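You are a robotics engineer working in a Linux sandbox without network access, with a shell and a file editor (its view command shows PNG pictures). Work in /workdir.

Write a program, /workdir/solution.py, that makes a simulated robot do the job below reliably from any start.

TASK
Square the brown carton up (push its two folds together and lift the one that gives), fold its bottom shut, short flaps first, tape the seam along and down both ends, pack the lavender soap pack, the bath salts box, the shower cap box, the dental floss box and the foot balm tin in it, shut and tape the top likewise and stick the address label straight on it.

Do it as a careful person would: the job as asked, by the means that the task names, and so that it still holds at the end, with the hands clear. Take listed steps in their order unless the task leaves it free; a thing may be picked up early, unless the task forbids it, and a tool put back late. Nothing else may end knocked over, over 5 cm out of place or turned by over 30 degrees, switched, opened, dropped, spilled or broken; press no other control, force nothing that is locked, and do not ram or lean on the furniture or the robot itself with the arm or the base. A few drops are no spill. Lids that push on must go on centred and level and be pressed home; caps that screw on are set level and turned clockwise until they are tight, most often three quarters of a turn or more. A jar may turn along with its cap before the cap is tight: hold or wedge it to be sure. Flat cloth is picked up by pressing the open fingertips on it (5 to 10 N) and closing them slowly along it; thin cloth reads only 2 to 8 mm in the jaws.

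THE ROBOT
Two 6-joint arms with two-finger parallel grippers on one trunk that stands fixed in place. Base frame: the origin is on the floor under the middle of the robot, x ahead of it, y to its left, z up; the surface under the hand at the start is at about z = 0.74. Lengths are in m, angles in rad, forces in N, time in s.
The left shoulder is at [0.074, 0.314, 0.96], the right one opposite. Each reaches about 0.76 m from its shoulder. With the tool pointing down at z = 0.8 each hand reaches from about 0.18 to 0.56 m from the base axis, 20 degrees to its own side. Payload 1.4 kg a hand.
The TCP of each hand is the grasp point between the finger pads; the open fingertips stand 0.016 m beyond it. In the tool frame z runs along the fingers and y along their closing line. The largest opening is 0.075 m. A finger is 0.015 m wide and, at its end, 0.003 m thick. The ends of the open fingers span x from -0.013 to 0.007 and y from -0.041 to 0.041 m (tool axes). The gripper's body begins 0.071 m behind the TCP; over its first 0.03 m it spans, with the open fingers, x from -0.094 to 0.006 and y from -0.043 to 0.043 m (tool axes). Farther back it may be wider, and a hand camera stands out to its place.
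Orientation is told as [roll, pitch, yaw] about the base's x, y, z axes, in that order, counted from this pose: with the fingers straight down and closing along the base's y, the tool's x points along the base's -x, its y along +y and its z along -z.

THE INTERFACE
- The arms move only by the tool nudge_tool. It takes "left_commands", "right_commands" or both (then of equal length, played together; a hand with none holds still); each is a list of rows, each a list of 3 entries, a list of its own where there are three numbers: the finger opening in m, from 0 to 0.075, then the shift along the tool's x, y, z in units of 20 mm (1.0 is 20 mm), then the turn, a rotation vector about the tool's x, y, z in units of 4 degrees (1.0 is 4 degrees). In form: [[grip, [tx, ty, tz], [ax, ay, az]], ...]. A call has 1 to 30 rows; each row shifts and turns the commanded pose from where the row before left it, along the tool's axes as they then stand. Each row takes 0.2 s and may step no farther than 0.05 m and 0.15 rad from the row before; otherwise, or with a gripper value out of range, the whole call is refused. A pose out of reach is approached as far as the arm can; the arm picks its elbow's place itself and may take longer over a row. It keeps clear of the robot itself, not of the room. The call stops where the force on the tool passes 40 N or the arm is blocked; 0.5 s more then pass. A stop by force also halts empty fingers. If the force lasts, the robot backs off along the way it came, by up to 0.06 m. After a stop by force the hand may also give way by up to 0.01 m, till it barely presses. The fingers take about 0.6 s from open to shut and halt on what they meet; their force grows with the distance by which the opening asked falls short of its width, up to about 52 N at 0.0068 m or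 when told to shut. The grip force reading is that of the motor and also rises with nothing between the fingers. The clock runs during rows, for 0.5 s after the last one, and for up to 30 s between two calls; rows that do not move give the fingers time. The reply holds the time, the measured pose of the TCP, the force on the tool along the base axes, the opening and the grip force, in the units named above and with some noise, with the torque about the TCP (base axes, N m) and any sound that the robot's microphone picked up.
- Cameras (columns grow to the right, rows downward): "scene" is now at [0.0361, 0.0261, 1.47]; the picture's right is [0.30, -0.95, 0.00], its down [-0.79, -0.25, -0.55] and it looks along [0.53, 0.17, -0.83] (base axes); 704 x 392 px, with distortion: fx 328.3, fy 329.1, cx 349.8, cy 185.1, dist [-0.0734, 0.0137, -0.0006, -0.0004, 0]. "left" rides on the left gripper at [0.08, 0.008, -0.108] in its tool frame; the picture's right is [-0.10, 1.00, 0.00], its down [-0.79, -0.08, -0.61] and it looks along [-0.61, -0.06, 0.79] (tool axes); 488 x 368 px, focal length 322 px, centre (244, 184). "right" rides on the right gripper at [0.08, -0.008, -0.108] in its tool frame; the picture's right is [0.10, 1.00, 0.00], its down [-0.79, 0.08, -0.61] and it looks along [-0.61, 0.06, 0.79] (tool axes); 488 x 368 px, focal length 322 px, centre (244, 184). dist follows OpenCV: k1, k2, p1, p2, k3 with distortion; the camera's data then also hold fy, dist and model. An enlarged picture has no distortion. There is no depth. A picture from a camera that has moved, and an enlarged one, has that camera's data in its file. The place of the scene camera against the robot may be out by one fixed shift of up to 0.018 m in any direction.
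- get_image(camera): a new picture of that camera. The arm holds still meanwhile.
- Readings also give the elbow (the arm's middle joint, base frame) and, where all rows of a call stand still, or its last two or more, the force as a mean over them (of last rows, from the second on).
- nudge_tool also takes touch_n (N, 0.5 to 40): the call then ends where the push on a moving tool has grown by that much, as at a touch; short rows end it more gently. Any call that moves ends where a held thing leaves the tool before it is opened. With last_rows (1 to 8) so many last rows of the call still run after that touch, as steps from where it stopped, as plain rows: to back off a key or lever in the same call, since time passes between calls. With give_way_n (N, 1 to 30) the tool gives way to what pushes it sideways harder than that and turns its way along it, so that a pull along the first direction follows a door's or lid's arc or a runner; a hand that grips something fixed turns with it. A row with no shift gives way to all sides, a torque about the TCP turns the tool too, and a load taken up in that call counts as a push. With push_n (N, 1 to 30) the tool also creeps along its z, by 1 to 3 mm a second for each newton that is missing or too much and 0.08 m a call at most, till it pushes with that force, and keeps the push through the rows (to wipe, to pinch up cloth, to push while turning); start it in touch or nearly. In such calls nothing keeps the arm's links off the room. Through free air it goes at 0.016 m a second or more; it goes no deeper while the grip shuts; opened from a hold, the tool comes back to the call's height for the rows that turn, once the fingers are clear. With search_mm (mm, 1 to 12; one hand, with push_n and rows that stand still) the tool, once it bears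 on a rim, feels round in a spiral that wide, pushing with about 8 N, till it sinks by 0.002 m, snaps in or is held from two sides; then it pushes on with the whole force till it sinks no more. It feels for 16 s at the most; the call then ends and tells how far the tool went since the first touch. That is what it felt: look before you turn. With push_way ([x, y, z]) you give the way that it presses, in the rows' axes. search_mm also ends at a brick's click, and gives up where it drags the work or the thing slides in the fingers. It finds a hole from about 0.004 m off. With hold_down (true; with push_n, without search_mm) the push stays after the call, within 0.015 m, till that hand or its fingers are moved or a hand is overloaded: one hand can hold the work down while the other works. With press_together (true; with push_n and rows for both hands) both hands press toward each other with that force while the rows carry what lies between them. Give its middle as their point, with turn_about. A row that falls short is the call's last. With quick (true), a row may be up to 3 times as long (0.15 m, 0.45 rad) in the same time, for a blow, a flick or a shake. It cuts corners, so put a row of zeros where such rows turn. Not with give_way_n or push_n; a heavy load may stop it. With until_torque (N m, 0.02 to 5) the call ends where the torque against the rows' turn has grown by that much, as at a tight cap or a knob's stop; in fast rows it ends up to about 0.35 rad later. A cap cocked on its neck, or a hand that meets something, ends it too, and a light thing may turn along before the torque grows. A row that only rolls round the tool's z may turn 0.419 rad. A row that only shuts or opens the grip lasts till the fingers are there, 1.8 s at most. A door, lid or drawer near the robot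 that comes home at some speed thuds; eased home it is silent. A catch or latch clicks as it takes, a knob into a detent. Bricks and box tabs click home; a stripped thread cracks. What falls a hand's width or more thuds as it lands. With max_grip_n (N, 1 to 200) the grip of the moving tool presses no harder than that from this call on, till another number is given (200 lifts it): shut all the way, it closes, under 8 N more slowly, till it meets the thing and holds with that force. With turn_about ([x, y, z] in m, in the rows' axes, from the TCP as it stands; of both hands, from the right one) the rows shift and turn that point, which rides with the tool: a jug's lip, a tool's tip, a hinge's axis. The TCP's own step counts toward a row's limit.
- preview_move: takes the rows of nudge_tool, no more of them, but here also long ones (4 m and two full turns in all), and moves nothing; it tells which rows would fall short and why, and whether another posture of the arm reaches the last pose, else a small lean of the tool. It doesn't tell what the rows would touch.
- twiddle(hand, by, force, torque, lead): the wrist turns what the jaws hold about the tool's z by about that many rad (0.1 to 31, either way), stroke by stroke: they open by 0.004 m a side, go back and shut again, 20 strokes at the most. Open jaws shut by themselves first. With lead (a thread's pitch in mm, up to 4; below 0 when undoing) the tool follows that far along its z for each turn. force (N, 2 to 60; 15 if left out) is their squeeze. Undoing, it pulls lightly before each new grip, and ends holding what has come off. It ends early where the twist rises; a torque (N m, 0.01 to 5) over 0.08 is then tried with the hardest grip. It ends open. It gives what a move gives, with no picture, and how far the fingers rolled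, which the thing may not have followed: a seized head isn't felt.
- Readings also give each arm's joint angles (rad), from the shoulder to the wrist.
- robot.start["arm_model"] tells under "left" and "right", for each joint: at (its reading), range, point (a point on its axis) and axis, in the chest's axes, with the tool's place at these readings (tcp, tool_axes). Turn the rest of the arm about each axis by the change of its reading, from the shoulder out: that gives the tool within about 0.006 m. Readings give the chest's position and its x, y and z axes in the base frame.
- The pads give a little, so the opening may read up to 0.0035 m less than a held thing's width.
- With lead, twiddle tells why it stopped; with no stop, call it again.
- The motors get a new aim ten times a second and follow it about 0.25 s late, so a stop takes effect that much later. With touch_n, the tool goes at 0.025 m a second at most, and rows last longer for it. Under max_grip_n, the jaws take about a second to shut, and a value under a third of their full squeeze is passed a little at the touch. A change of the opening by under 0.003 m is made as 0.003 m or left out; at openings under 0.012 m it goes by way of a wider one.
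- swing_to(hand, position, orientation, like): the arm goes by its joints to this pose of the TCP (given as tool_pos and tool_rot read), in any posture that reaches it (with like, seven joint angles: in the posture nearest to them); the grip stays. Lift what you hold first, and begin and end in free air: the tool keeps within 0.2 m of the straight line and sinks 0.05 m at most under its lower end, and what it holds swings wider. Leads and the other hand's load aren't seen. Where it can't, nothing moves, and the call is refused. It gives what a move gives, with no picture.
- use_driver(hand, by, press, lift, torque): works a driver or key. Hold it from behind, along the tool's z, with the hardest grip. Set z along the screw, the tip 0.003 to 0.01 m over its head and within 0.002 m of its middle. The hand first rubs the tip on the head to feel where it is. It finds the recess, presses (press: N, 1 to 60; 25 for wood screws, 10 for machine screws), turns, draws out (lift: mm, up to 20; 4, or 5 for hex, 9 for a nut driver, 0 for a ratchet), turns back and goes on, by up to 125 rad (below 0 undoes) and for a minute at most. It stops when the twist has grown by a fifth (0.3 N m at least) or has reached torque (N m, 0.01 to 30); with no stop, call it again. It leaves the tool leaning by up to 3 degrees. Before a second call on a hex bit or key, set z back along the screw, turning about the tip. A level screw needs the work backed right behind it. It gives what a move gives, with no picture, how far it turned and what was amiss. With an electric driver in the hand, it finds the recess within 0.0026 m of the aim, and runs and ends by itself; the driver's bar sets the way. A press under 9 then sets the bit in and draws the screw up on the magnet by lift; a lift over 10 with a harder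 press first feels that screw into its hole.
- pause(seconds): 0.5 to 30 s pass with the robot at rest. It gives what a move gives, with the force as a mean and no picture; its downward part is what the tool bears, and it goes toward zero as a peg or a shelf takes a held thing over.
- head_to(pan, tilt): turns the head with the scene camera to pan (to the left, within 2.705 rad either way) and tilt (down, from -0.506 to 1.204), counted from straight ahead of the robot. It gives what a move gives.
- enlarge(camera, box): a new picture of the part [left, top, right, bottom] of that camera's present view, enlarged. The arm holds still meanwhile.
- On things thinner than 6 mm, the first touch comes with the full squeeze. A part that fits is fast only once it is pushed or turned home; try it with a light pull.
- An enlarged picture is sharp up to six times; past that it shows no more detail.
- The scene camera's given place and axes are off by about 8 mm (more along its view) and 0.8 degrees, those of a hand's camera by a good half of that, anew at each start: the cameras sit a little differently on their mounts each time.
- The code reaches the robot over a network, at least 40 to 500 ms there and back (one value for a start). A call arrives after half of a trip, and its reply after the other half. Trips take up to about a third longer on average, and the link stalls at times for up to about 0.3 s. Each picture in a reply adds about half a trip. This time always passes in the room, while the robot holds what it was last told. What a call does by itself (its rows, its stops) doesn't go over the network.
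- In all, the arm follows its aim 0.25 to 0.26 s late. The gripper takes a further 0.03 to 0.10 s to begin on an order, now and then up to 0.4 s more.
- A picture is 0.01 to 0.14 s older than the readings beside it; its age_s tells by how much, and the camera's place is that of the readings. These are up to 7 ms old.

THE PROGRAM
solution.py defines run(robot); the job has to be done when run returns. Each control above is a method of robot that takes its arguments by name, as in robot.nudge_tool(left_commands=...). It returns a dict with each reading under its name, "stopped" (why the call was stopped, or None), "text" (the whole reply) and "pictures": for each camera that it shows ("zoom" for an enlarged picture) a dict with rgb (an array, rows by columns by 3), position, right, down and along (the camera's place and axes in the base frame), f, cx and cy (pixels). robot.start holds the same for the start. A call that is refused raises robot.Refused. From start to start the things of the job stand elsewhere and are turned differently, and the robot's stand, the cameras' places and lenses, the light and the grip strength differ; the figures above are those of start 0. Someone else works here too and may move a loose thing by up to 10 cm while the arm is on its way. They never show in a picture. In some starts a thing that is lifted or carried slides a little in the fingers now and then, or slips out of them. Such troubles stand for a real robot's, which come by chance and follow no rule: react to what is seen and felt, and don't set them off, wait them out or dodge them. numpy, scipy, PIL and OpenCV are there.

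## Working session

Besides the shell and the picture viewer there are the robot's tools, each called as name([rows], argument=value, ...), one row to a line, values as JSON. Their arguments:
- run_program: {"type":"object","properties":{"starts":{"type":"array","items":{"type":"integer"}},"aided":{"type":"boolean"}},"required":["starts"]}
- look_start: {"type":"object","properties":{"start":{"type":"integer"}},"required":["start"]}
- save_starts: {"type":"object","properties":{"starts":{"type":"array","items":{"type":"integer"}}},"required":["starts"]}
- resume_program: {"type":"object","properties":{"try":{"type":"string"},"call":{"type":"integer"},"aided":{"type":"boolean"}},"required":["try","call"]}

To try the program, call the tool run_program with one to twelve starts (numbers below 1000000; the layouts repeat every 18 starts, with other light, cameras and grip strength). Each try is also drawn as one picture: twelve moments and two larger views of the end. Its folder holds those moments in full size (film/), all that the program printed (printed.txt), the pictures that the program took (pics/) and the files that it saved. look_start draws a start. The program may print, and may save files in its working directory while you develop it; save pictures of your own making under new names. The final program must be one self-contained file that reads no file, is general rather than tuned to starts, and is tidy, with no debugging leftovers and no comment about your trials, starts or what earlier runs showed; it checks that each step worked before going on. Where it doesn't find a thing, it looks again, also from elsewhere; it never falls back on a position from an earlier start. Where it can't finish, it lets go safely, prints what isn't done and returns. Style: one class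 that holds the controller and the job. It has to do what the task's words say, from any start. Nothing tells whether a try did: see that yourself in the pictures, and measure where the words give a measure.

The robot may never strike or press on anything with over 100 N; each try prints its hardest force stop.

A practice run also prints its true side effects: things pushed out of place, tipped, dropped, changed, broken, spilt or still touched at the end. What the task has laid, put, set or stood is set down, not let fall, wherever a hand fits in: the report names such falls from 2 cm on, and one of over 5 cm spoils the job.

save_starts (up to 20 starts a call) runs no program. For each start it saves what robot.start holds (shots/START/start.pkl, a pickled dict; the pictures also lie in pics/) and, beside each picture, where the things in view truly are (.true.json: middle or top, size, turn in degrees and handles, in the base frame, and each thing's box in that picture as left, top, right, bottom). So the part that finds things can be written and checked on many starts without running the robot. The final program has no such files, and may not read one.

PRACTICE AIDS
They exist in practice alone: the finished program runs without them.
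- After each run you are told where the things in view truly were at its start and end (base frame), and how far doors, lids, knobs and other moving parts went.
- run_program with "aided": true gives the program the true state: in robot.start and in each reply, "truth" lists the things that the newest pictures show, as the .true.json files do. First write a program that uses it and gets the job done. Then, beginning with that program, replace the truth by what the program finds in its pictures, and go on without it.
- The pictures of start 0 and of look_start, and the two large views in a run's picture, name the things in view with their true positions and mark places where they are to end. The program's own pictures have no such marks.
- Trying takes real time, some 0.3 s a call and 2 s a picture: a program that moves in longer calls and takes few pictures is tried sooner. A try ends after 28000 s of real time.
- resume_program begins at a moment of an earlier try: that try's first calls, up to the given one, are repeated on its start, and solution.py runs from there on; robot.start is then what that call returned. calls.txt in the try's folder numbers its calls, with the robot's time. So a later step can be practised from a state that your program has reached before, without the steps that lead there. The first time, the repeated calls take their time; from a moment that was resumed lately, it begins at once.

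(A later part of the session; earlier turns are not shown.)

```bash
cd /workdir && cat src/c_vision.py src/d_square.py
```

```text
    # ---------------------------------------------------------------- pictures

    def camera_of(self, picture, errors=None):
        """Where a picture's camera truly was, given the errors of the joints and of the mounts."""
        errors, hand = self.errors if errors is None else errors, picture['hand']
        if hand is None:
            T = picture['given']
            return pose(T[:3, 3] + errors['scene'][:3], from_rotvec(errors['scene'][3:]) @ T[:3, :3])
        mount = pose(errors[hand][6:9], from_rotvec(errors[hand][9:]))
        return forward(hand, picture['joints'] + errors[hand][:6]) @ picture['given'] @ mount

    def prepare(self, raw, hand):
        picture = {key: raw[key] for key in ('f', 'cx', 'cy')}
        rgb = raw['rgb'].astype(np.float32)
        picture.update(rgb=rgb, hand=hand, given=camera_pose(raw), card=card_map(rgb), warm=rgb[..., 0] - rgb[..., 2])
        if hand:
            picture['joints'] = self.joints(hand) - self.errors[hand][:6]
            picture['given'] = inv(self.read_pose(hand)) @ picture['given']
        picture['pose'] = self.camera_of(picture)
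        clear = np.pad(np.ones(np.array(rgb.shape[:2]) - 2, np.float32), 1)
        for arm in HANDS:
            centres, radii = arm_balls(arm, self.joints(arm), self.state[arm + '_grip_width'], self.held[arm])
            seen = apply(inv(picture['pose']), centres)
            margin = np.where(seen[:, 2] < 0.2, 0.008 - 0.9 * radii, 0.005) if arm == hand else 0.009
            sizes = (radii + margin) * np.linalg.norm(seen, axis=1) / seen[:, 2] ** 2
            discs = project(picture, centres)[:, None] + picture['f'] * sizes[:, None, None] * ring(0, 0, 0, 1, 12)[:, :2]
            groups = [range(0, 4), range(4, 10), range(10, 14), range(14, 17), range(17, 20)] * (arm != hand)
            groups += [range(20, 28), range(28, 41), range(41, 54)] + [[i] for i in range(54, len(radii))]
            for group in groups:
                group = [i for i in group if seen[i, 2] > max(radii[i], 0.45 * np.linalg.norm(seen[i]))]
                if group:
                    hull = cv2.convexHull(np.clip(discs[group].reshape(-1, 2), -9999, 9999).astype(np.int32))
                    cv2.fillConvexPoly(clear, hull, 0)
        picture['clear'] = clear
        return picture

    def hand_picture(self, hand):
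        self.state.update(self.robot.get_image(camera=hand))
        return self.prepare(self.state['pictures'][hand], hand)

    def turn_head(self, pan):
        self.state.update(self.robot.head_to(pan=float(pan), tilt=1.0))
        raw = self.robot.get_image(camera='scene')['pictures']['scene']
        self.overview = self.prepare(raw, None)

    def scene_picture(self, point=None, radius=0.25):
        """An undistorted picture of the scene camera: all of it, or what lies round a point."""
        size = vec(*self.overview['rgb'].shape[1::-1])
        middle, half = size / 2, size / 2
        if point is not None:
            distance = np.linalg.norm(point - self.overview['pose'][:3, 3])
            half = np.minimum(self.overview['f'] * radius / distance * vec(1.3, 1), half)
            middle = np.clip(project(self.overview, point), half, size - half)
        box = [int(v) for v in np.r_[middle - half, middle + half]]
        self.state.update(self.robot.enlarge(camera='scene', box=box))
        return self.prepare(self.state['pictures']['zoom'], None)

    def fit_outline(self, pictures, model, x, spread, reaches, cameras=None, firsts=None):
        """Fits x so that the outline of the blocks model(x) lies on the edges of card in the pictures.

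        spread is the expected error of x; firsts may tell for each picture where the blocks seem to be in it.
        Gives x and, for each picture, the share of the outline that was found.
        """
        guess, spread = np.array(x, float), np.array(spread, float)
        scaled, shares = np.zeros(len(guess)), [0] * len(pictures)

        def views(x):
            return [{**p, 'pose': cameras(p, x)} for p in pictures] if cameras else pictures

        for reach in reaches:
            x = guess + scaled * spread
            blocks, found = model(x), []
            for k, picture in enumerate(views(x)):
                numbers, points, normals, pixels = outline(picture, firsts[k] if firsts else blocks)
                offsets, good = find_edges(picture, pixels, normals, reach)
                visible = sample(picture['clear'], pixels[:, None] + normals[:, None] * vec(-4, 4)[:, None]).min(1)
                shares[k] = (good & (np.abs(offsets) < 2)).sum() / max((visible > 0.99).sum(), 20)
                found.append([a[good] for a in (numbers, points, normals, pixels + normals * offsets[:, None])])
            width, firsts = 12 if firsts else max(1.0, reach / 4), None

            def residuals(scaled):
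                x = guess + scaled * spread
                frames, parts = np.array([T for T, _ in model(x)]), [scaled]
                for picture, (numbers, points, normals, targets) in zip(views(x), found):
                    world = np.einsum('nij,nj->ni', frames[numbers, :3, :3], points) + frames[numbers, :3, 3]
                    miss = ((project(picture, world) - targets) * normals).sum(1) / width
                    parts.append(0.4 * np.sign(miss) * np.sqrt(np.log1p(miss ** 2)))
                return np.concatenate(parts)

            scaled = least_squares(residuals, scaled, max_nfev=8, diff_step=None).x
        return guess + scaled * spread, shares

    def survey(self, pictures, shift=(0.01, 0.01, 0), turn=(0, 0, 4), shear=0, flaps=0, reaches=(20, 12, 6, 3, 3)):
        """Corrects the carton's place, turn (base axes), shear and flaps, each known to within the given spread."""
        spread = np.r_[shift, turn, shear, (np.zeros((2, 4)) + flaps).ravel()]
        free, known = spread > 0, np.r_[np.zeros(6), self.shear, self.flaps.ravel()]

        def state(x):
            full = known.copy()
            full[free] = x
            frame = pose(place(self.carton) + full[:3], from_rotvec(full[3:6] * DEG) @ self.carton[:3, :3])
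            return frame, full[6], full[7:].reshape(2, 4)

        def model(x):
            frame, *shape = state(x)
            return placed(frame, carton_panels(*shape))

        x, shares = self.fit_outline(pictures, model, known[free], spread[free], reaches)
        self.carton, self.shear, self.flaps = state(x)
        print('!survey', r1(place(self.carton)), r1([yaw_of(self.carton), self.shear], 1), r1(self.flaps, 1), r1(shares, 100),'front',r1(place(self.carton@wall_frame(self.shear,0)@moved(0,-CARD/2,0))))
        return min(shares)

    # ---------------------------------------------------------------- calibration

    def looking(self, hand, point, azimuth, tilt, spin, distance):
        """The tool pose from which the hand's camera sees a point above the fingers, looking in a given way."""
        camera = pose(point) @ leaning(azimuth, tilt, spin) @ moved(0, 0, TIP - distance) @ spun(X, -14)
        return camera @ inv(self.mounts[hand])

    def viewpoints(self, hand, point, count):
        """Well spread joint angles from which the hand's camera sees a point above the fingers."""
        draw = self.random.uniform((-130, 0, 0, 0.34), (130, 50, 360, 0.44), (600, 4)).T
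        q, margin = inverse(hand, self.looking(hand, point, *draw))
        q = q[margin > 0.15]
        q = q[self.clearance(hand, q) > 0.05]
        chosen = [self.aim[hand]]
        while len(chosen) <= min(count, len(q)):
            chosen.append(q[np.linalg.norm((q[:, None] - chosen) * vec(2, 2, 2, 1, 1, 0.6), axis=2).min(1).argmax()])
        return sorted(chosen[1:], key=lambda one: one[5])

    def calibrate(self):
        """Finds the errors of the joints and of the cameras from pictures of the flat carton. Tells whether they agree."""
        middle, panels = place(self.carton), carton_panels(FLAT)
        pictures = [self.scene_picture(middle, 0.24)]
        for hand in HANDS:
            for q in self.viewpoints(hand, middle, 6):
                self.travel(hand, forward(hand, q))
                pictures.append(self.hand_picture(hand))
            self.park(hand)
        pictures.append(self.scene_picture(middle, 0.24))

        def errors(x):
            return {'scene': x[3:9], 'left': x[9:21], 'right': x[21:33]}

        def model(x):
            return placed(lying(*x[:3]), panels)

        start = np.r_[middle[:2], yaw_of(self.carton), np.concatenate(list(self.errors.values())) * 0]
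        firsts = [self.locate('carton', {**picture, 'pose': self.camera_of(picture, errors(start))}) for picture in pictures]
        pictures = [picture for picture, T in zip(pictures, firsts) if T is not None]
        firsts = [model([*T[:2, 3], start[2] + wrap(yaw_of(T) - start[2], 180)]) for T in firsts if T is not None]
        arm = [0.015] * 3 + [0.025] * 3 + [0.004] * 3 + [0.008] * 3
        x, shares = self.fit_outline(pictures, model, start, [0.03, 0.03, 3] + [0.01] * 3 + [0.012] * 3 + arm * 2,
                                     (16, 14, 8, 4, 3), lambda p, x: self.camera_of(p, errors(x)), firsts)
        print('!cal', r1(shares, 100), r1(x[:2]), round(x[2], 1), r1(x[3:]))
        for hand in HANDS:
            self.aim[hand] = self.aim[hand] + errors(x)[hand][:6] - self.errors[hand][:6]
        self.carton, self.errors = lying(*x[:3]), errors(x)
        self.overview['pose'] = self.camera_of(self.overview)
        agreeing = [picture['hand'] for picture, share in zip(pictures, shares) if share > 0.6]
        return agreeing.count(None) == 2 and min(map(agreeing.count, HANDS)) >= 3

    def park(self, *hands):
        for hand in hands:
            rest = moved(0.25, 0.42 * SIDE[hand], 1.0) @ leaning(25 * SIDE[hand], 5)
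            if np.linalg.norm(place(self.aimed(hand)) - place(rest)) > 0.02:
                self.travel(hand, rest)

    def look_over(self, shear=0, flaps=0):
        """Takes both arms out of the view and finds the standing carton anew: near where it was, else anywhere."""
        self.park(*HANDS)
        before, foot = (self.carton, self.shear, self.flaps), flat_pose(*self.carton[:2, 3], 0)
        shape = apply(inv(foot), corners_of(self.panels()))
        for attempt in range(3):
            picture = self.scene_picture(place(self.carton), 0.24 + 0.06 * attempt)
            T = self.locate('carton', picture, shape) if attempt else foot
            if T is not None:
                self.carton = flat_pose(*T[:2, 3], wrap(yaw_of(T), 180)) @ inv(foot) @ self.carton
                share = self.survey([picture], (0.012, 0.012, 0), (0, 0, 5), shear,
                                    [np.zeros(4) + flaps, np.zeros(4)], (30, 20, 12, 6, 3, 3))
                self.rep('seen',0)
                if share > 0.7:
                    return
            print('?look again', self.misfit)
            self.carton, self.shear, self.flaps = before
        raise Trouble('the carton does not stand as it should')
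    # ---------------------------------------------------------------- squaring the carton up

    def panels(self):
        return placed(self.carton, carton_panels(self.shear, self.flaps))

    def under_hinge(self):
        """The table under the middle of the flat carton's back flap's hinge: y away from its edge, z up."""
        middle = place(self.carton @ flap_frame(FLAT, BACK, 0))
        return flat_pose(*middle[:2], yaw_of(self.carton))

    def slide_flat(self):
        """Both hands press on the flat carton and slide it to where its back flap is in good reach."""
        start, (middle, half) = (*self.carton[:2, 3], yaw_of(self.carton)), self.hull()

        def ways(counts, x, y, yaw, bow_x, bow_y, *presses):
            turn = wrap(yaw - start[2])
            keys = [start, start, ((start[0] + x) / 2 + bow_x, (start[1] + y) / 2 + bow_y, start[2] + turn / 2),
                    (x, y, start[2] + turn)]
            cartons = lying(*glide(keys, counts))
            return cartons, {hand: pose(place(cartons @ moved(along, 0.003, across))) @ leaning(*lean)
                             for hand, (along, across, *lean) in zip(HANDS, (presses[:5], presses[5:]))}

        def rating(x, y, yaw, *choice):
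            cartons, poses = ways((1, 2, 2), x, y, yaw, *choice)
            options = dict(push=-SLIDING * Z, opening=0)
            room = np.min([self.rate('left', poses['left'], other=inverse('right', poses['right'])[0], **options),
                           self.rate('right', poses['right'], other=False, **options),
                           self.berth(cartons[:, 1:] @ middle, half) + 0.01], 0)
            miss = np.hypot(x - 0.45, y + 0.1) + 0.002 * np.abs(yaw + 90) + 0.2 * np.hypot(*choice[:2])
            narrow = np.maximum(0.22 - np.abs(choice[2] - choice[7]), 0)
            return np.minimum(room, 0.012) - (0.05 * miss + 0.05 * narrow + 2e-5 * (choice[5] + choice[10]))[:, 0]

        press = [(-0.16, 0.16), (-0.04, 0.04), (-180, 180), (0, 35), (-180, 180)]
        choice, rate = self.search(rating, [(0.38, 0.52), (-0.22, 0), (-115, -65)] + [(-0.08, 0.08)] * 2 + press * 2, 0.005)
        print('!slide', np.round(choice, 2), r1([rate]))
        self.demand(rate + 0.01, 'slide the carton')
        _, poses = ways((1, 9, 9), *choice)
        for hand in HANDS:
            self.travel(hand, raised(poses[hand][0], 0.04), 0)
        self.play({hand: self.steps(hand, raised(poses[hand][0], vec(0.025, 0.012, 0.004, 0))) for hand in HANDS})
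        pushes = {hand: SLIDING * (0.3 * unit(np.diff(place(way), axis=0, prepend=place(way[:1]) + Z)) - Z)
                  for hand, way in poses.items()}
        self.play({hand: self.steps(hand, joined(way, way[-1], way[-1]), push=np.r_[pushes[hand], [-SLIDING * Z] * 2])
                   for hand, way in poses.items()})
        self.play({hand: self.steps(hand, raised(poses[hand][-1], vec(0, 0.015, 0.04))) for hand in HANDS})
        self.put('carton', flat_pose(*choice[:3]))
        self.find_flat()

    def find_flat(self):
        self.park(*HANDS)
        self.find('carton')
        self.survey([self.scene_picture(place(self.carton), 0.24)])

    def raise_flap(self):
        """Pinches the back flap between a fingertip at its hinge and one at its edge, and bends it up."""
        frame = self.under_hinge()

        def contact(side, opening):
            return vec(0.003, -np.sign(side) * opening / 2, TIP)

        def pinch(along, side, skew, roll, opening=0.071):
            rolled = frame @ moved(0, 0, 0.008) @ spun(-X, roll) @ moved(along, -0.0052, 0.0036 - 0.04 * along)
            tool = spun(X, 7) @ leaning(90 + 90 * np.sign(side), skew)
            return rolled @ tool @ pose(Z * TIP - contact(side, opening))

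        def rating(along, side, skew, roll):
            room = self.rate('right', pinch(along, side, skew, roll * vec(0, 0.5, 1)), push=-20 * Z, opening=OPEN)
            return np.minimum(room, 0.006) * 1e4 + roll[:, 0] - 0.1 * np.abs(skew[:, 0] - 15)

        (along, side, skew, roll), rate = self.search(rating, [(-0.01, 0.055), (-1, 1), (0, 30), (25, 60)])
        print('!pinch', r1([along]), r1([side, skew, roll, rate], 1))
        start, press = pinch(along, side, skew, 0, OPEN), np.r_[-20 * Z, contact(side, 0.071)]
        self.travel('right', raised(start, 0.025), OPEN)
        self.follow('right', raised(start, vec(0.018, 0.011, 0.006, 0.003, 0.001, 0)))
        self.move('right', start, push=np.r_[-20 * Z, contact(side, OPEN)])
        self.move('right', pinch(along, side, skew, 0), opening=0.064, push=press, max_grip_n=12)
        self.play({'right': [step for angle in np.r_[np.linspace(3, roll, int(roll / 3)), [roll] * 10] for step in
                             self.steps('right', [pinch(along, side, skew, angle)],
                                        push=np.r_[press, -frame[:3, 0] * angle / 150])]})
        self.rep('roll',0)
        self.move('right', self.aimed('right'), opening=OPEN, max_grip_n=200)
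        self.move('right', raised(pinch(along, side, skew, 0.6 * roll, OPEN), 0.035))
        self.flaps[UPPER, BACK] = -rest_after(roll - 3)
        self.survey([self.scene_picture(place(self.carton), 0.24)])

    def scoop(self, along, side, skew, lean):
        """The tool at the raised back flap for a given opening, and the depth to which it takes the flap."""
        rest = -self.flaps[UPPER, BACK] * DEG
        edge = vec(-FLAP * np.cos(rest) - 0.002, 0.0087 + FLAP * np.sin(rest))
        lowest = 0.0105 + 0.008 * np.abs(np.sin(skew * DEG))
        depth = np.minimum((edge[1] - lowest) / np.cos(lean * DEG), 0.03)
        frame = self.under_hinge() @ moved(-along, *edge) @ spun(X, lean)

        def tool(opening, short=0.0, above=0.0):
            return frame @ moved(0, opening / 2 - short, above - depth) @ leaning(90 + 90 * np.sign(side), skew)

        return tool, depth

    def holds(self, values, grips):
        """The carton's frame and the hands' poses for values of (x, y, yaw, tilt, lift, shear, front, back flap)."""
        carton, shear = standing(*values[:5]), values[5]
        return carton, {hand: carton @ flap_frame(shear, wall, values[6 + wall // 2]) @ grips[hand]
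                        for hand, wall in (('left', FRONT), ('right', BACK))}

    def plan_squaring(self):
        """Chooses the two grips and the way of the carton from lying flat to standing, bent well past square."""
        lying_at = [*place(self.carton)[:2], yaw_of(self.carton), 0, 0, FLAT, 0]

        def layout(along, side, skew, lean, left_along, left_side, left_skew, x, y, yaw, tilt, peak, turn, more, splay,
                   end_x, end_y, back):
            tool, depth = self.scoop(along, side, skew, lean)
            grips = {'right': flap_grip(along, depth, -side, skew),
                     'left': flap_grip(left_along, 0.026, left_side, left_skew)}
            keys = [lying_at + [lean - 90], lying_at + [-peak], lying_at + [-rest_after(peak)],
                    [x, y, yaw, tilt, 0, FLAT, 0, -rest_after(peak)],
                    [(2 * x + end_x) / 3, (2 * y + end_y) / 3, yaw + turn, 90, 0.015, 50, -splay, -splay],
                    [end_x, end_y, yaw + turn + more, 90, 0.015, OVERBEND, -splay, -splay],
                    [end_x, end_y, yaw + turn + more + back, 90, 0.01, 90, -splay, -splay]]
            return tool, grips, keys

        def rating(*choice):
            tool, grips, keys = layout(*choice)
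            values = glide(keys, (1, 1, 3, 2, 2, 1))
            carton, poses = self.holds(values, grips)
            flaps = placed(carton, carton_panels(values[5], [[values[6], 0, values[7], 0], [0] * 4])[4:8])
            left, right, away = poses['left'][:, 4:], inverse('right', poses['right'][:, 4:])[0], moved(0, 0, -0.05)
            return np.min([
                self.rate('right', tool(0.05, 0.009, vec(0, 0.045)), opening=0.05, other=False),
                self.rate('right', poses['right'], (), opening=0, other=False, more=flaps[:2] + flaps[3:]),
                self.rate('left', left, (), opening=0, other=right, more=[(T[:, 4:], half) for T, half in flaps[1:]]),
                self.rate('left', left[:, :1] @ away, (), opening=0.045, other=right[:, :1],
                          more=[(T[:, 4:5], half) for T, half in flaps[1:]]),
                *(inverse(hand, poses[hand][:, -1] @ away)[1] / 10 for hand in HANDS),
                self.free_space(carton_points(carton[:, 2:], values[5][:, 2:])) - 0.01,
                self.on_table(carton_points(carton[:, -1:], 90.0)).min((-1, -2)) - 0.005], 0)

        self.opening['right'] = 0
        y, least_lean = self.carton[1, 3], max(20, 57 + self.flaps[UPPER, BACK])
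        choice, rate = self.search(rating, [(-0.085, -0.02), (-1, 1), (-30, 30), (least_lean, 60),
                                            (0.045, 0.09), (-1, 1), (-25, 25), (0.3, 0.5), (y - 0.12, y + 0.12),
                                            (-150, -40), (40, 70), (70, 90), (-70, 20), (-110, 0), (0, 20),
                                            (0.32, 0.52), (-0.2, 0.1), (-30, 60)], 0.014)
        self.opening['right'] = OPEN
        print('!plan', r1(choice[[0, 4, 7, 8, 15, 16]]), r1(choice[[1, 5]] > 0, 1), r1(choice[[2, 3, 6, 9, 10, 11, 12, 13, 14, 17]], 1), r1([rate]))
        self.demand(rate, 'square the carton up')
        return layout(*choice)

    def shear_now(self, grips):
        """The shear that follows from where the two hands hold the front and the back flap."""
        front, back = (self.tool(hand) @ inv(grips[hand]) for hand in HANDS)
        across, along = place(back) - place(front), unit(front[:3, 0] - back[:3, 0])
        return np.arctan2(np.linalg.norm(np.cross(across, along)), across @ along) / DEG

    def carry(self, values, grips, effort=0.0):
        """Both hands carry the carton through values (see holds) and shear it with an effort in N."""
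        carton, poses = self.holds(values, grips)
        way = (carton @ spun(Z, values[5]))[:, :3, 1] * np.reshape(effort, (-1, 1))
        steps = {hand: [self.steps(hand, [T], push=np.r_[-SIDE[hand] * force + 0.5 * Z, 0, 0, FLAP - 0.01])[0]
                        for T, force in zip(poses[hand], way)] for hand in HANDS}
        self.carton = carton[-1]
        self.play(steps)

    def grip_seen(self, hand, wall):
        """How a hand holds an upper flap, by the carton's surveyed pose."""
        T = inv(self.carton @ flap_frame(self.shear, wall, self.flaps[UPPER, wall])) @ self.tool(hand)
        side, (along, _, height) = np.sign(T[0, 0]), apply(T, Z * TIP)
        skew = np.arctan2(-side * T[0, 2], -T[2, 2]) / DEG
        print('!grip', hand, r1([along, _, FLAP - height]), r1([side, skew], 1))
        return flap_grip(along, FLAP - height, side, skew)

    def join_in(self, grips):
        """The left hand takes the front flap of the carton that the right one holds up."""
        def goal():
            return self.carton @ flap_frame(FLAT, FRONT, 0) @ grips['left']

        self.travel('left', goal() @ moved(0, 0, -0.065), 0.045)
        for _ in range(3):
            pictures = [self.scene_picture(place(self.carton), 0.24), self.hand_picture('left')]
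            share = self.survey(pictures, (0.01,) * 3, (4, 4, 3), 0, [[0, 0, 5, 0], [0] * 4], (30, 20, 12, 6, 3, 3))
            self.rep('tilt',0)
            if share > 0.4:
                grips['right'] = self.grip_seen('right', BACK)
                self.follow('left', goal() @ moved(0, 0, np.linspace(-0.045, 0, 7)))
                self.grip('left', 0)
                if self.has_flap('left'):
                    return
                self.grip('left', 0.045)
                self.move('left', goal() @ moved(0, 0, -0.065), 0.012)
        raise Trouble('the left hand does not get the front flap')

    def square_up(self):
        """Raises the back flap, lifts the carton by it, and opens it with both hands till it stays square."""
        self.shear, self.flaps = FLAT, np.zeros((2, 4))
        self.find_flat()
        for _ in range(2):
            x, y, _ = place(self.under_hinge())
            if not (0.35 < x < 0.49 and -0.3 < y < -0.05 and -118 < yaw_of(self.carton) < -68):
                self.slide_flat()
        self.raise_flap()
        self.rep('up',0)
        tool, grips, keys = self.plan_squaring()
        self.travel('right', tool(0.05, 0.009, 0.045), 0.05)
        self.follow('right', tool(0.05, *glide([(0.009, 0.045), (0.009, 0), (0, 0)], (6, 3))))
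        self.play({'right': [self.steps('right', [tool(opening)], opening)[0] for opening in (0.042, 0.034, 0.026)]})
        self.move('right', tool(0.018), opening=0)
        self.move('right', self.holds(glide([keys[0]] * 2, [1]), grips)[1]['right'][0], 0.008)
        self.check_flap('right')
        _, poses = self.holds(glide(keys[:3], (6, 6)), grips)
        hinge, shares = place(inv(grips['right']) @ moved(grips['right'][0, 3], 0, 0)), vec(5, 7, 9, 10, 10, 10, 8, 6, 4, 2, 1, 0)
        pushes = np.array([np.r_[-0.8 * share * Z, hinge, -0.04 * share * self.carton[:3, 0]] for share in shares])
        self.follow('right', poses['right'][:6], push=pushes[:6])
        self.robot.pause(seconds=4)
        self.rep('bent',0.24)
        self.follow('right', poses['right'][6:], push=pushes[6:])
        carton, poses = self.holds(glide(keys[2:4], [16]), grips)
        self.follow('right', poses['right'], push=np.r_[0.5 * Z, 0, 0, 0.06])
        self.carton, self.flaps[UPPER, BACK] = carton[-1], keys[3][7]
        try:
            self.join_in(grips)
        except Trouble:
            self.park('left')
            self.follow('right', poses['right'][::-1], push=np.r_[0.5 * Z, 0, 0, 0.06])
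            self.carton = lying(*keys[0][:3])
            raise
        self.carry(glide(keys[3:5], [12]), grips, np.linspace(1, 2.5, 12))
        self.carry(glide(keys[4:6], [16]), grips, np.linspace(2.5, 4.5, 16))
        self.robot.pause(seconds=10)
        self.rep(round(self.shear_now(grips)))
        down = keys[6][:4] + [-0.004] + keys[6][5:]
        self.carry(glide(keys[5:] + [down], (14, 3)), grips, np.r_[np.linspace(4, 0, 8), [0] * 9])
        self.rep(round(self.shear_now(grips)),0)
        self.play({hand: self.steps(hand, joined(*[self.aimed(hand)] * 3), 0.04) for hand in HANDS})
        self.play({hand: self.steps(hand, self.aimed(hand) @ moved(0, 0, np.linspace(-0.01, -0.05, 5))) for hand in HANDS})
        self.carton, self.shear = standing(*down[:3]), 90.0
        self.flaps[UPPER] = (-5, 0, -28, 0)
        self.look_over(8, (6, 0, 8, 0))
```

```bash
cd /workdir && cat src/e_fold.py src/e_move.py
```

```text
    # ---------------------------------------------------------------- folding the flaps

    def folding_rate(self, carton, *tilts):
        panels = carton_panels(90.0)
        around, angles = placed(carton, panels[:5] + panels[6:7]), vec(0, 0, 45, 90, 120, 145)
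        ways = {hand: raised(folder(carton, hand, angles, *tilts[2 * i:2 * i + 2], 0.025 * np.eye(6)[0])[1], 0.03 * np.eye(6)[0])
                for i, hand in enumerate(HANDS)}
        room = np.minimum(self.rate('left', ways['left'], opening=FOLD_OPENING, other=inverse('right', ways['right'])[0],
                                    more=around),
                          self.rate('right', ways['right'], opening=FOLD_OPENING, other=False, more=around))
        return np.minimum(room, 0.012) + 0.004 * np.abs(carton[..., 1, 0]).ravel() - 0.004

    def fold_short_flaps(self, peak):
        """Both hands push the short flaps in together, far past level, and hold them till the creases set."""
        choice = self.arrange(self.folding_rate, FOLDING_RANGES, 0.008)
        tilts = dict(zip(HANDS, choice.reshape(2, 2)))
        now, effort = dict.fromkeys(HANDS, 0.0), dict.fromkeys(HANDS, FOLD_FORCE)

        def at(hand, angle, gap=0.0):
            return folder(self.carton, hand, angle, *tilts[hand], gap)

        def sweep(angles, sizes):
            steps = {}
            for hand in HANDS:
                flaps, poses = at(hand, angles[hand])
                steps[hand] = self.steps(hand, poses, push=flaps[:, :3, 1] * sizes[hand][:, None])
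            self.play(steps)

        for hand in HANDS:
            self.travel(hand, raised(at(hand, 0.0, 0.025)[1], 0.03), FOLD_OPENING)
        self.play({hand: self.steps(hand, raised(at(hand, 0.0, vec(0.025, 0.02, 0.014, 0.008, 0.002))[1],
                                                 vec(0.015, 0, 0, 0, 0))) for hand in HANDS})
        for _ in range(10):
            angles = {hand: np.linspace(now[hand], min(now[hand] + 28, min(now.values()) + 45, peak), 6)[1:]
                      for hand in HANDS}
            sweep(angles, {hand: effort[hand] * np.clip(angles[hand] / 25, 0, 1) for hand in HANDS})
            for hand in HANDS:
                _, inward, up = apply(inv(at(hand, 0.0)[0]) @ self.tool(hand), (-0.003, 0, 0.01))
                now[hand] = min(wrap(np.arctan2(inward, up) / DEG - 82) + 90, peak)
                felt = -self.force(hand) @ at(hand, now[hand])[0][:3, 1]
                effort[hand] = np.clip(felt, 0.7 * FOLD_FORCE, 1.6 * FOLD_FORCE)
            self.rep(str(r1(list(now.values()),1)),.2*(_ in(0,2)))
            if min(now.values()) > peak - 5:
                break
        if min(now.values()) < peak - 20:
            raise Trouble('the short flaps do not fold')
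        self.robot.pause(seconds=8)
        self.rep('held',.2)
        rest = rest_after(peak)
        sweep(dict.fromkeys(HANDS, np.linspace(peak, rest - 12, 10)),
              dict.fromkeys(HANDS, FOLD_FORCE * np.linspace(0.6, -0.3, 10).clip(0)))
        self.play({hand: self.steps(hand, raised(at(hand, rest - 12)[1], vec(0.02, 0.04, 0.06))) for hand in HANDS})
        self.flaps[UPPER, 1::2], self.shear = rest, 90.0
        self.look_over(2, (6, 0, 6, 0))

    def crease(self, wall):
        """Grips a long flap and bends it in, pressing the carton onto the table."""
        rest = self.flaps[UPPER, wall]
        others = [panel for i, panel in enumerate(carton_panels(self.shear, self.flaps)[:8]) if i != 4 + wall]

        def way(carton, along, side, skew, angle, shares):
            return carton @ flap_frame(self.shear, wall, rest + (angle - rest) * shares) @ flap_grip(along, GRIP_DEPTH, side, skew)

        def hand_rate(hand, carton, *choice):
            poses = way(carton, *choice, np.linspace(0, 1, 4))
            room = np.minimum(self.rate(hand, poses, (), -8 * Z, opening=0.004, other=False, more=placed(carton, others)),
                              self.rate(hand, poses[:, :3] @ moved(0, 0, -0.048), (), opening=0.036, other=False))
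            return np.minimum(room, 0.006) + 3e-4 * (choice[3][:, 0] - 78) - 1e-5 * np.abs(choice[2][:, 0])

        def rating(carton, *choice):
            return np.maximum(*(hand_rate(hand, carton, *choice) for hand in HANDS))

        choice = self.arrange(rating, [(-0.085, 0.085), (-1, 1), (-70, 70), (60, 78)], 0.003, 360)
        hand = max(HANDS, key=lambda hand: hand_rate(hand, self.carton, *choice[:, None, None]))
        along, side, skew, angle = choice
        self.park(OTHER[hand])
        self.take_flap(hand, way(self.carton, *choice, 0.0))
        hinge = apply(inv(flap_grip(along, GRIP_DEPTH, side, skew)), (along, 0, 0))
        axis = (self.carton @ wall_frame(self.shear, wall))[:3, 0]

        def pushes(presses, torques):
            return np.array([np.r_[-press * Z, hinge, -torque * axis] for press, torque in zip(presses, torques)])

        shares = np.linspace(0, 1, 16)
        self.follow(hand, way(self.carton, *choice, shares), push=pushes([8] * 16, np.minimum(2 * shares, 0.4)))
        self.robot.pause(seconds=6)
        self.check_flap(hand)
        self.flaps[UPPER, wall], easing = rest_after(angle), np.linspace(0.7, 0, 8)
        shares = np.linspace(1, (self.flaps[UPPER, wall] - rest) / (angle - rest), 8)
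        self.follow(hand, way(self.carton, *choice, shares), push=pushes(8 * easing, 0.4 * easing))
        self.leave_flap(hand)
        self.look_over(0, (6, 0, 6, 0))

    # ---------------------------------------------------------------- moving the carton between both hands

    def hull(self):
        """The block that holds the carton, in the carton's frame."""
        corners = corners_of(carton_panels(self.shear, self.flaps))
        return block(corners.min(0), corners.max(0))

    def best_place(self, rating, ranges, enough, period):
        """The x, y and yaw at which the carton stands best for a step, as near as can be to where it is."""
        middle, half = block((-0.114, -0.079, -0.05), (0.114, 0.079, 0.05))
        near, now = self.carton, yaw_of(self.carton)

        def anywhere(x, y, yaw, *choice):
            carton = flat_pose(x, y, yaw, near[2, 3])
            away = np.hypot(x - near[0, 3], y - near[1, 3]) + 0.002 * np.abs(yaw - now)
            room = self.berth(raised(carton, -0.05) @ middle, half, placed(self.gun_home, GUN_BLOCKS))
            return np.minimum(rating(carton, *choice), room) - 0.005 * away[:, 0]

        spot, rate = self.search(anywhere, [(0.28, 0.52), (-0.28, 0.15), (now - period / 2, now + period / 2)] + ranges, enough)
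        print('!there', np.round(spot, 3), r1([rate]))
        return spot[:3], rate

    def arrange(self, rating, ranges, enough, period=180):
        """The best numbers for a step, as rating(carton, *numbers) judges. Where need be, the carton is moved first."""
        for attempt in range(5):
            choice, rate = self.search(lambda *choice: rating(self.carton, *choice), ranges, enough)
            print('!here', np.round(choice, 3), r1([rate]))
            if rate >= enough:
                return choice
            spot, better = self.best_place(rating, ranges, enough, period)
            if rate >= max(better - 0.001 - 0.002 * attempt, enough - 0.012):
                return choice
            self.drag(*spot, period)
        raise Trouble('there is no place on the table where the arms can work on the carton')

    def flap_hold(self, wall, along, side, skew):
        return flap_frame(self.shear, wall, self.flaps[UPPER, wall]) @ flap_grip(along, GRIP_DEPTH, side, skew)

    def take_flap(self, hand, hold):
        self.travel(hand, hold @ moved(0, 0, -0.05), 0.036)
        self.move(hand, hold, 0.01)
        self.grip(hand, 0, max_grip_n=200)
        self.check_flap(hand)

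    def has_flap(self, hand):
        self.rep('flap',0)
        return 0.001 < self.state[hand + '_grip_width'] < 0.008

    def check_flap(self, hand):
        if not self.has_flap(hand):
            raise Trouble('the flap is not between the fingers')

    def leave_flap(self, hand, distance=0.048):
        self.grip(hand, 0.024)
        self.move(hand, self.aimed(hand) @ moved(0, 0, -distance), 0.012)

    def drag(self, x, y, yaw, period):
        """Takes the carton by a long flap and slides it as near as can be to a place and turn."""
        (middle, half), panels = self.hull(), carton_panels(self.shear, self.flaps)[:8]
        start, height = (*self.carton[:2, 3], yaw_of(self.carton)), self.carton[2, 3]

        def way(counts, mid_x, mid_y, end_x, end_y, turn):
            keys = [start, start, (mid_x, mid_y, start[2] + turn / 2), (end_x, end_y, start[2] + turn)]
            return flat_pose(*glide(keys, counts), height)

        def best(hand, wall):
            def rating(along, side, skew, mid_x, mid_y, end_x, end_y, turn):
                cartons = way((1, 3, 3), mid_x, mid_y, end_x, end_y, turn)
                poses = cartons @ self.flap_hold(wall, along, side, skew)
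                others = placed(cartons, panels[4:4 + wall] + panels[5 + wall:])
                room = np.min([self.rate(hand, poses, (), opening=0.03, other=False, more=others),
                               self.rate(hand, poses[:, ::6] @ moved(0, 0, -0.05), (), opening=0.036, other=False),
                               self.berth(cartons[:, 1:] @ middle, half) + 0.008], 0)
                miss = np.hypot(end_x - x, end_y - y) + 0.002 * np.abs(wrap(start[2] + turn - yaw, period))
                detour = np.hypot(2 * mid_x - end_x - start[0], 2 * mid_y - end_y - start[1]) + np.abs(along)
                return np.minimum(room, 0.008) - (0.03 * miss + 0.003 * detour + 1e-6 * np.abs(turn))[:, 0]

            spots = [(0.26, 0.54), (-0.3, 0.18)]
            choice, rate = self.search(rating, [(-0.08, 0.08), (-1, 1), (-65, 65)] + spots * 2 + [(-period / 2 - 25, period / 2 + 25)])
            return rate, hand, wall, choice

        options = [best(hand, wall) for hand in HANDS for wall in (FRONT, BACK)]
        rate, hand, wall, choice = max(options, key=lambda option: option[0])
        print('!drag', r1([o[0] for o in options],1e4), hand, wall, r1(choice[[0, 3, 4, 5, 6]]), r1(choice[[1, 2, 7]], 1))
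        hold, cartons = self.flap_hold(wall, *choice[:3]), way([1] + [max(8, int(abs(choice[7]) / 10))] * 2, *choice[3:])
        self.park(OTHER[hand])
        self.take_flap(hand, self.carton @ hold)
        self.follow(hand, raised(cartons, 0.005) @ hold, push=0.5 * self.weight * Z)
        self.carton = cartons[-1]
        self.move(hand, raised(self.carton, -0.001) @ hold)
        self.leave_flap(hand)
        self.look_over(3, (4, 0, 4, 0))

    def berth(self, T, half, more=()):
        """The room that a block has on its way (..., poses, 4, 4), less a margin: to the things and the table's edge."""
        points = rim_of(T, half)
        small = corners_of([part for name in SHAPES for part in self.room.get(name, ())] + list(more))
        gap = np.minimum(self.free_space(points), block_distance((T, half), small).min((-1, -2)))
        return np.minimum(gap - 0.012, self.on_table(points).min((-1, -2)) + 0.01)

    def tipped(self, start, way, counts, end_x, end_y, turn):
        """The carton's poses through a quarter turn about its short axis, close over the table."""
        (middle, half), x, y = self.hull(), start[..., 0, 3], start[..., 1, 3]
        keys = [(x, y, 0, 0, 0)] * 2 + [((x + end_x) / 2, (y + end_y) / 2, turn / 2, 45, 0.012), (end_x, end_y, turn, 90, 0)]
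        x, y, yaw, roll, lift = glide(keys, counts)
        carton = flat_pose(x, y, yaw) @ pose(R=start[..., :3, :3]) @ spun(Y, way * roll)
        return raised(carton, TABLE + lift - corners_of([(carton @ middle, half)])[..., 2].min(-1))

    def tipping_rate(self, hand, hold, cartons, other=False):
        """The room for a hand that tips the carton. Where given, the other hand's joints count at the start."""
        (middle, half), poses = self.hull(), cartons @ hold
        ends = poses[:, ::4] @ moved(0, 0, -0.05)
        rooms = [self.rate(hand, poses, (), opening=0.004, other=False, more=placed(cartons, carton_panels(90.0)[:4])),
                 self.rate(hand, ends, (), opening=0.036, other=False),
                 self.berth(cartons[:, 1:] @ middle, half) - 0.005]
        if other is not False:
            rooms.append(self.rate(hand, joined(poses[:, :1], poses[:, :1], ends[:, :1]), (), opening=0.036, other=other))
        return np.min(rooms, 0)

    def upright_rate(self, hand, wall, start, way, mate, along, side, skew, *end):
        """How well a hand takes the carton, which stands on its end, over from its mate's pose and tips it upright."""
        cartons, mates = self.tipped(start, way, (1, 2, 2), *end), mate @ moved(0, 0, vec(0, -0.06, 0))
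        room = self.tipping_rate(hand, self.flap_hold(wall, along, side, skew), cartons, inverse(OTHER[hand], mates)[0])
        return np.minimum(room, 0.012) + 0.1 * self.packing_rate(cartons[:, -1:])

    def tip_over(self, hand, hold, way, end):
        """Turns the carton, which a hand holds by a flap, through a quarter turn and sets it down."""
        cartons = self.tipped(self.carton, way, (1, 9, 9), *end)
        self.load[hand] = np.r_[self.weight * 0.7 * Z, place(inv(hold))]
        self.follow(hand, raised(cartons, 0.003) @ hold)
        self.load[hand], self.carton = None, cartons[-1]
        self.move(hand, raised(self.carton, -0.001) @ hold, 0.002)
        self.check_flap(hand)

    def press_on(self, hand, hold):
        self.move(hand, hold, 0.008)
        self.follow(hand, [hold] * 3, push=np.outer(vec(0.3, 0.7, 1), -HOLD_DOWN * Z))

    def ease_off(self, hand):
        """Ends a push and draws the fingers off along their own length, so that the card does not come along."""
        hold = self.aimed(hand)
        self.follow(hand, [hold, hold] + list(hold @ moved(0, 0, vec(-0.005, -0.011, -0.018))) + [lifted(hold)])

    def hold_down(self, hand, mates):
        """Presses a hand on the taped top, clear of the other hand's poses."""
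        top = self.carton @ spun(X, 180) @ moved(0, 0, HINGE[0] + CARD / 2)
        mate, near = inverse(OTHER[hand], mates)[0], apply(inv(top), place(mates[-1]))

        def rating(x, y, azimuth, tilt, spin):
            hold = pressing(top, x, y, azimuth, tilt, spin)
            room = self.rate(hand, joined(hold, lifted(hold)), push=-HOLD_DOWN * Z, opening=HOLD_OPENING, other=mate,
                             more=self.panels()[:4])
            return np.minimum(room, 0.015) - (5e-5 * tilt + 0.02 * np.hypot(x - near[0] / 2, y - near[1] / 4))[:, 0]

        choice, rate = self.search(rating, [(-0.07, 0.07), (-0.03, 0.03), (-180, 180), (0, 45), (-180, 180)], 0.008)
        print('!hold', np.round(choice, 2), r1([rate]))
        self.travel(hand, lifted(pressing(top, *choice)), HOLD_OPENING)
        self.press_on(hand, pressing(top, *choice))

    def plan_turning(self):
        """The hand, the wall, the corner and the numbers with which the carton is best stood on an end wall."""
        def best(hand, wall, end, next_wall):
            def rating(height, tilt, *choice):
                hold, way = corner_grip(wall, end, height, tilt), end * (1 - wall)
                cartons = self.tipped(self.carton, way, (1, 2, 2), *choice[:3])
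                return np.minimum(self.tipping_rate(hand, hold, cartons) + 0.004,
                                  self.upright_rate(OTHER[hand], next_wall, cartons[:, -1:], way, cartons[:, -1:] @ hold,
                                                    *choice[3:]))

            choice, rate = self.search(rating, [(0.022, 0.033), (46, 58)] + TIPPING_RANGES[3:] + TIPPING_RANGES, 0.004)
            return rate, hand, wall, end, choice

        options = [best(hand, wall, end, next_wall) for hand in HANDS for wall in (FRONT, BACK) for end in (-1, 1)
                   if self.rate(hand, self.carton @ corner_grip(wall, end, vec(0.03), 52), other=False) > -0.01
                   for next_wall in (FRONT, BACK)]
        return max(options, key=lambda option: option[0], default=[-1, 'left', 0, 0, 0])

    def turn_over(self):
        """Turns the carton onto its taped bottom: one hand stands it on an end wall, the other tips it on from there."""
        self.carton, self.shear, self.flaps = self.carton @ spun(Y, 180), 90.0, np.array([[0.0] * 4, [90.0] * 4])
        rate, hand, wall, end, choice = self.plan_turning()
        print('!end', r1([rate]), hand, wall, end, np.round(choice, 2))
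        self.demand(rate, 'turn the carton over')
        hold, outward = corner_grip(wall, end, *choice[:2]), (self.carton @ wall_frame(90.0, wall))[:3, 0] * end
        gaps, mate, way = np.linspace(0.045, 0, 10), OTHER[hand], end * (1 - wall)
        entry = pose(np.outer(gaps, outward)) @ self.carton @ hold
        self.travel(hand, entry[0], 0.028)
        self.hold_down(mate, entry[::9])
        self.follow(hand, entry, push=np.outer(np.clip(1 - gaps / 0.025, 0, 1), -3 * outward))
        self.follow(hand, [self.aimed(hand)] * 2, 0, push=-3 * outward, max_grip_n=200)
        self.move(hand, self.aimed(hand))
        self.check_flap(hand)
        self.ease_off(mate)
        self.park(mate)
        self.tip_over(hand, hold, way, choice[2:5])
        self.survey([self.scene_picture(place(self.carton), 0.24)], (0.012, 0.012, 0), (2, 2, 5), 0, [[3, 8] * 2, [0] * 4],
                    (30, 20, 12, 6, 3, 3))

        def best(wall):
            choice, rate = self.search(lambda *choice: self.upright_rate(mate, wall, self.carton, way, self.aimed(hand), *choice),
                                       TIPPING_RANGES, 0.004)
            return rate, wall, choice

        rate, wall, choice = max(map(best, (FRONT, BACK)), key=lambda option: option[0])
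        print('!upright', r1([rate]), wall, np.round(choice, 2))
        hold = self.flap_hold(wall, *choice[:3])
        self.take_flap(mate, self.carton @ hold)
        self.leave_flap(hand, 0.07)
        self.rep('left',.2)
        self.park(hand)
        self.tip_over(mate, hold, way, choice[3:])
        self.leave_flap(mate)
        self.carton = flat_pose(*self.carton[:2, 3], yaw_of(self.carton), TABLE + HINGE[0] + CARD / 2)
        self.look_over(0, 6)
```

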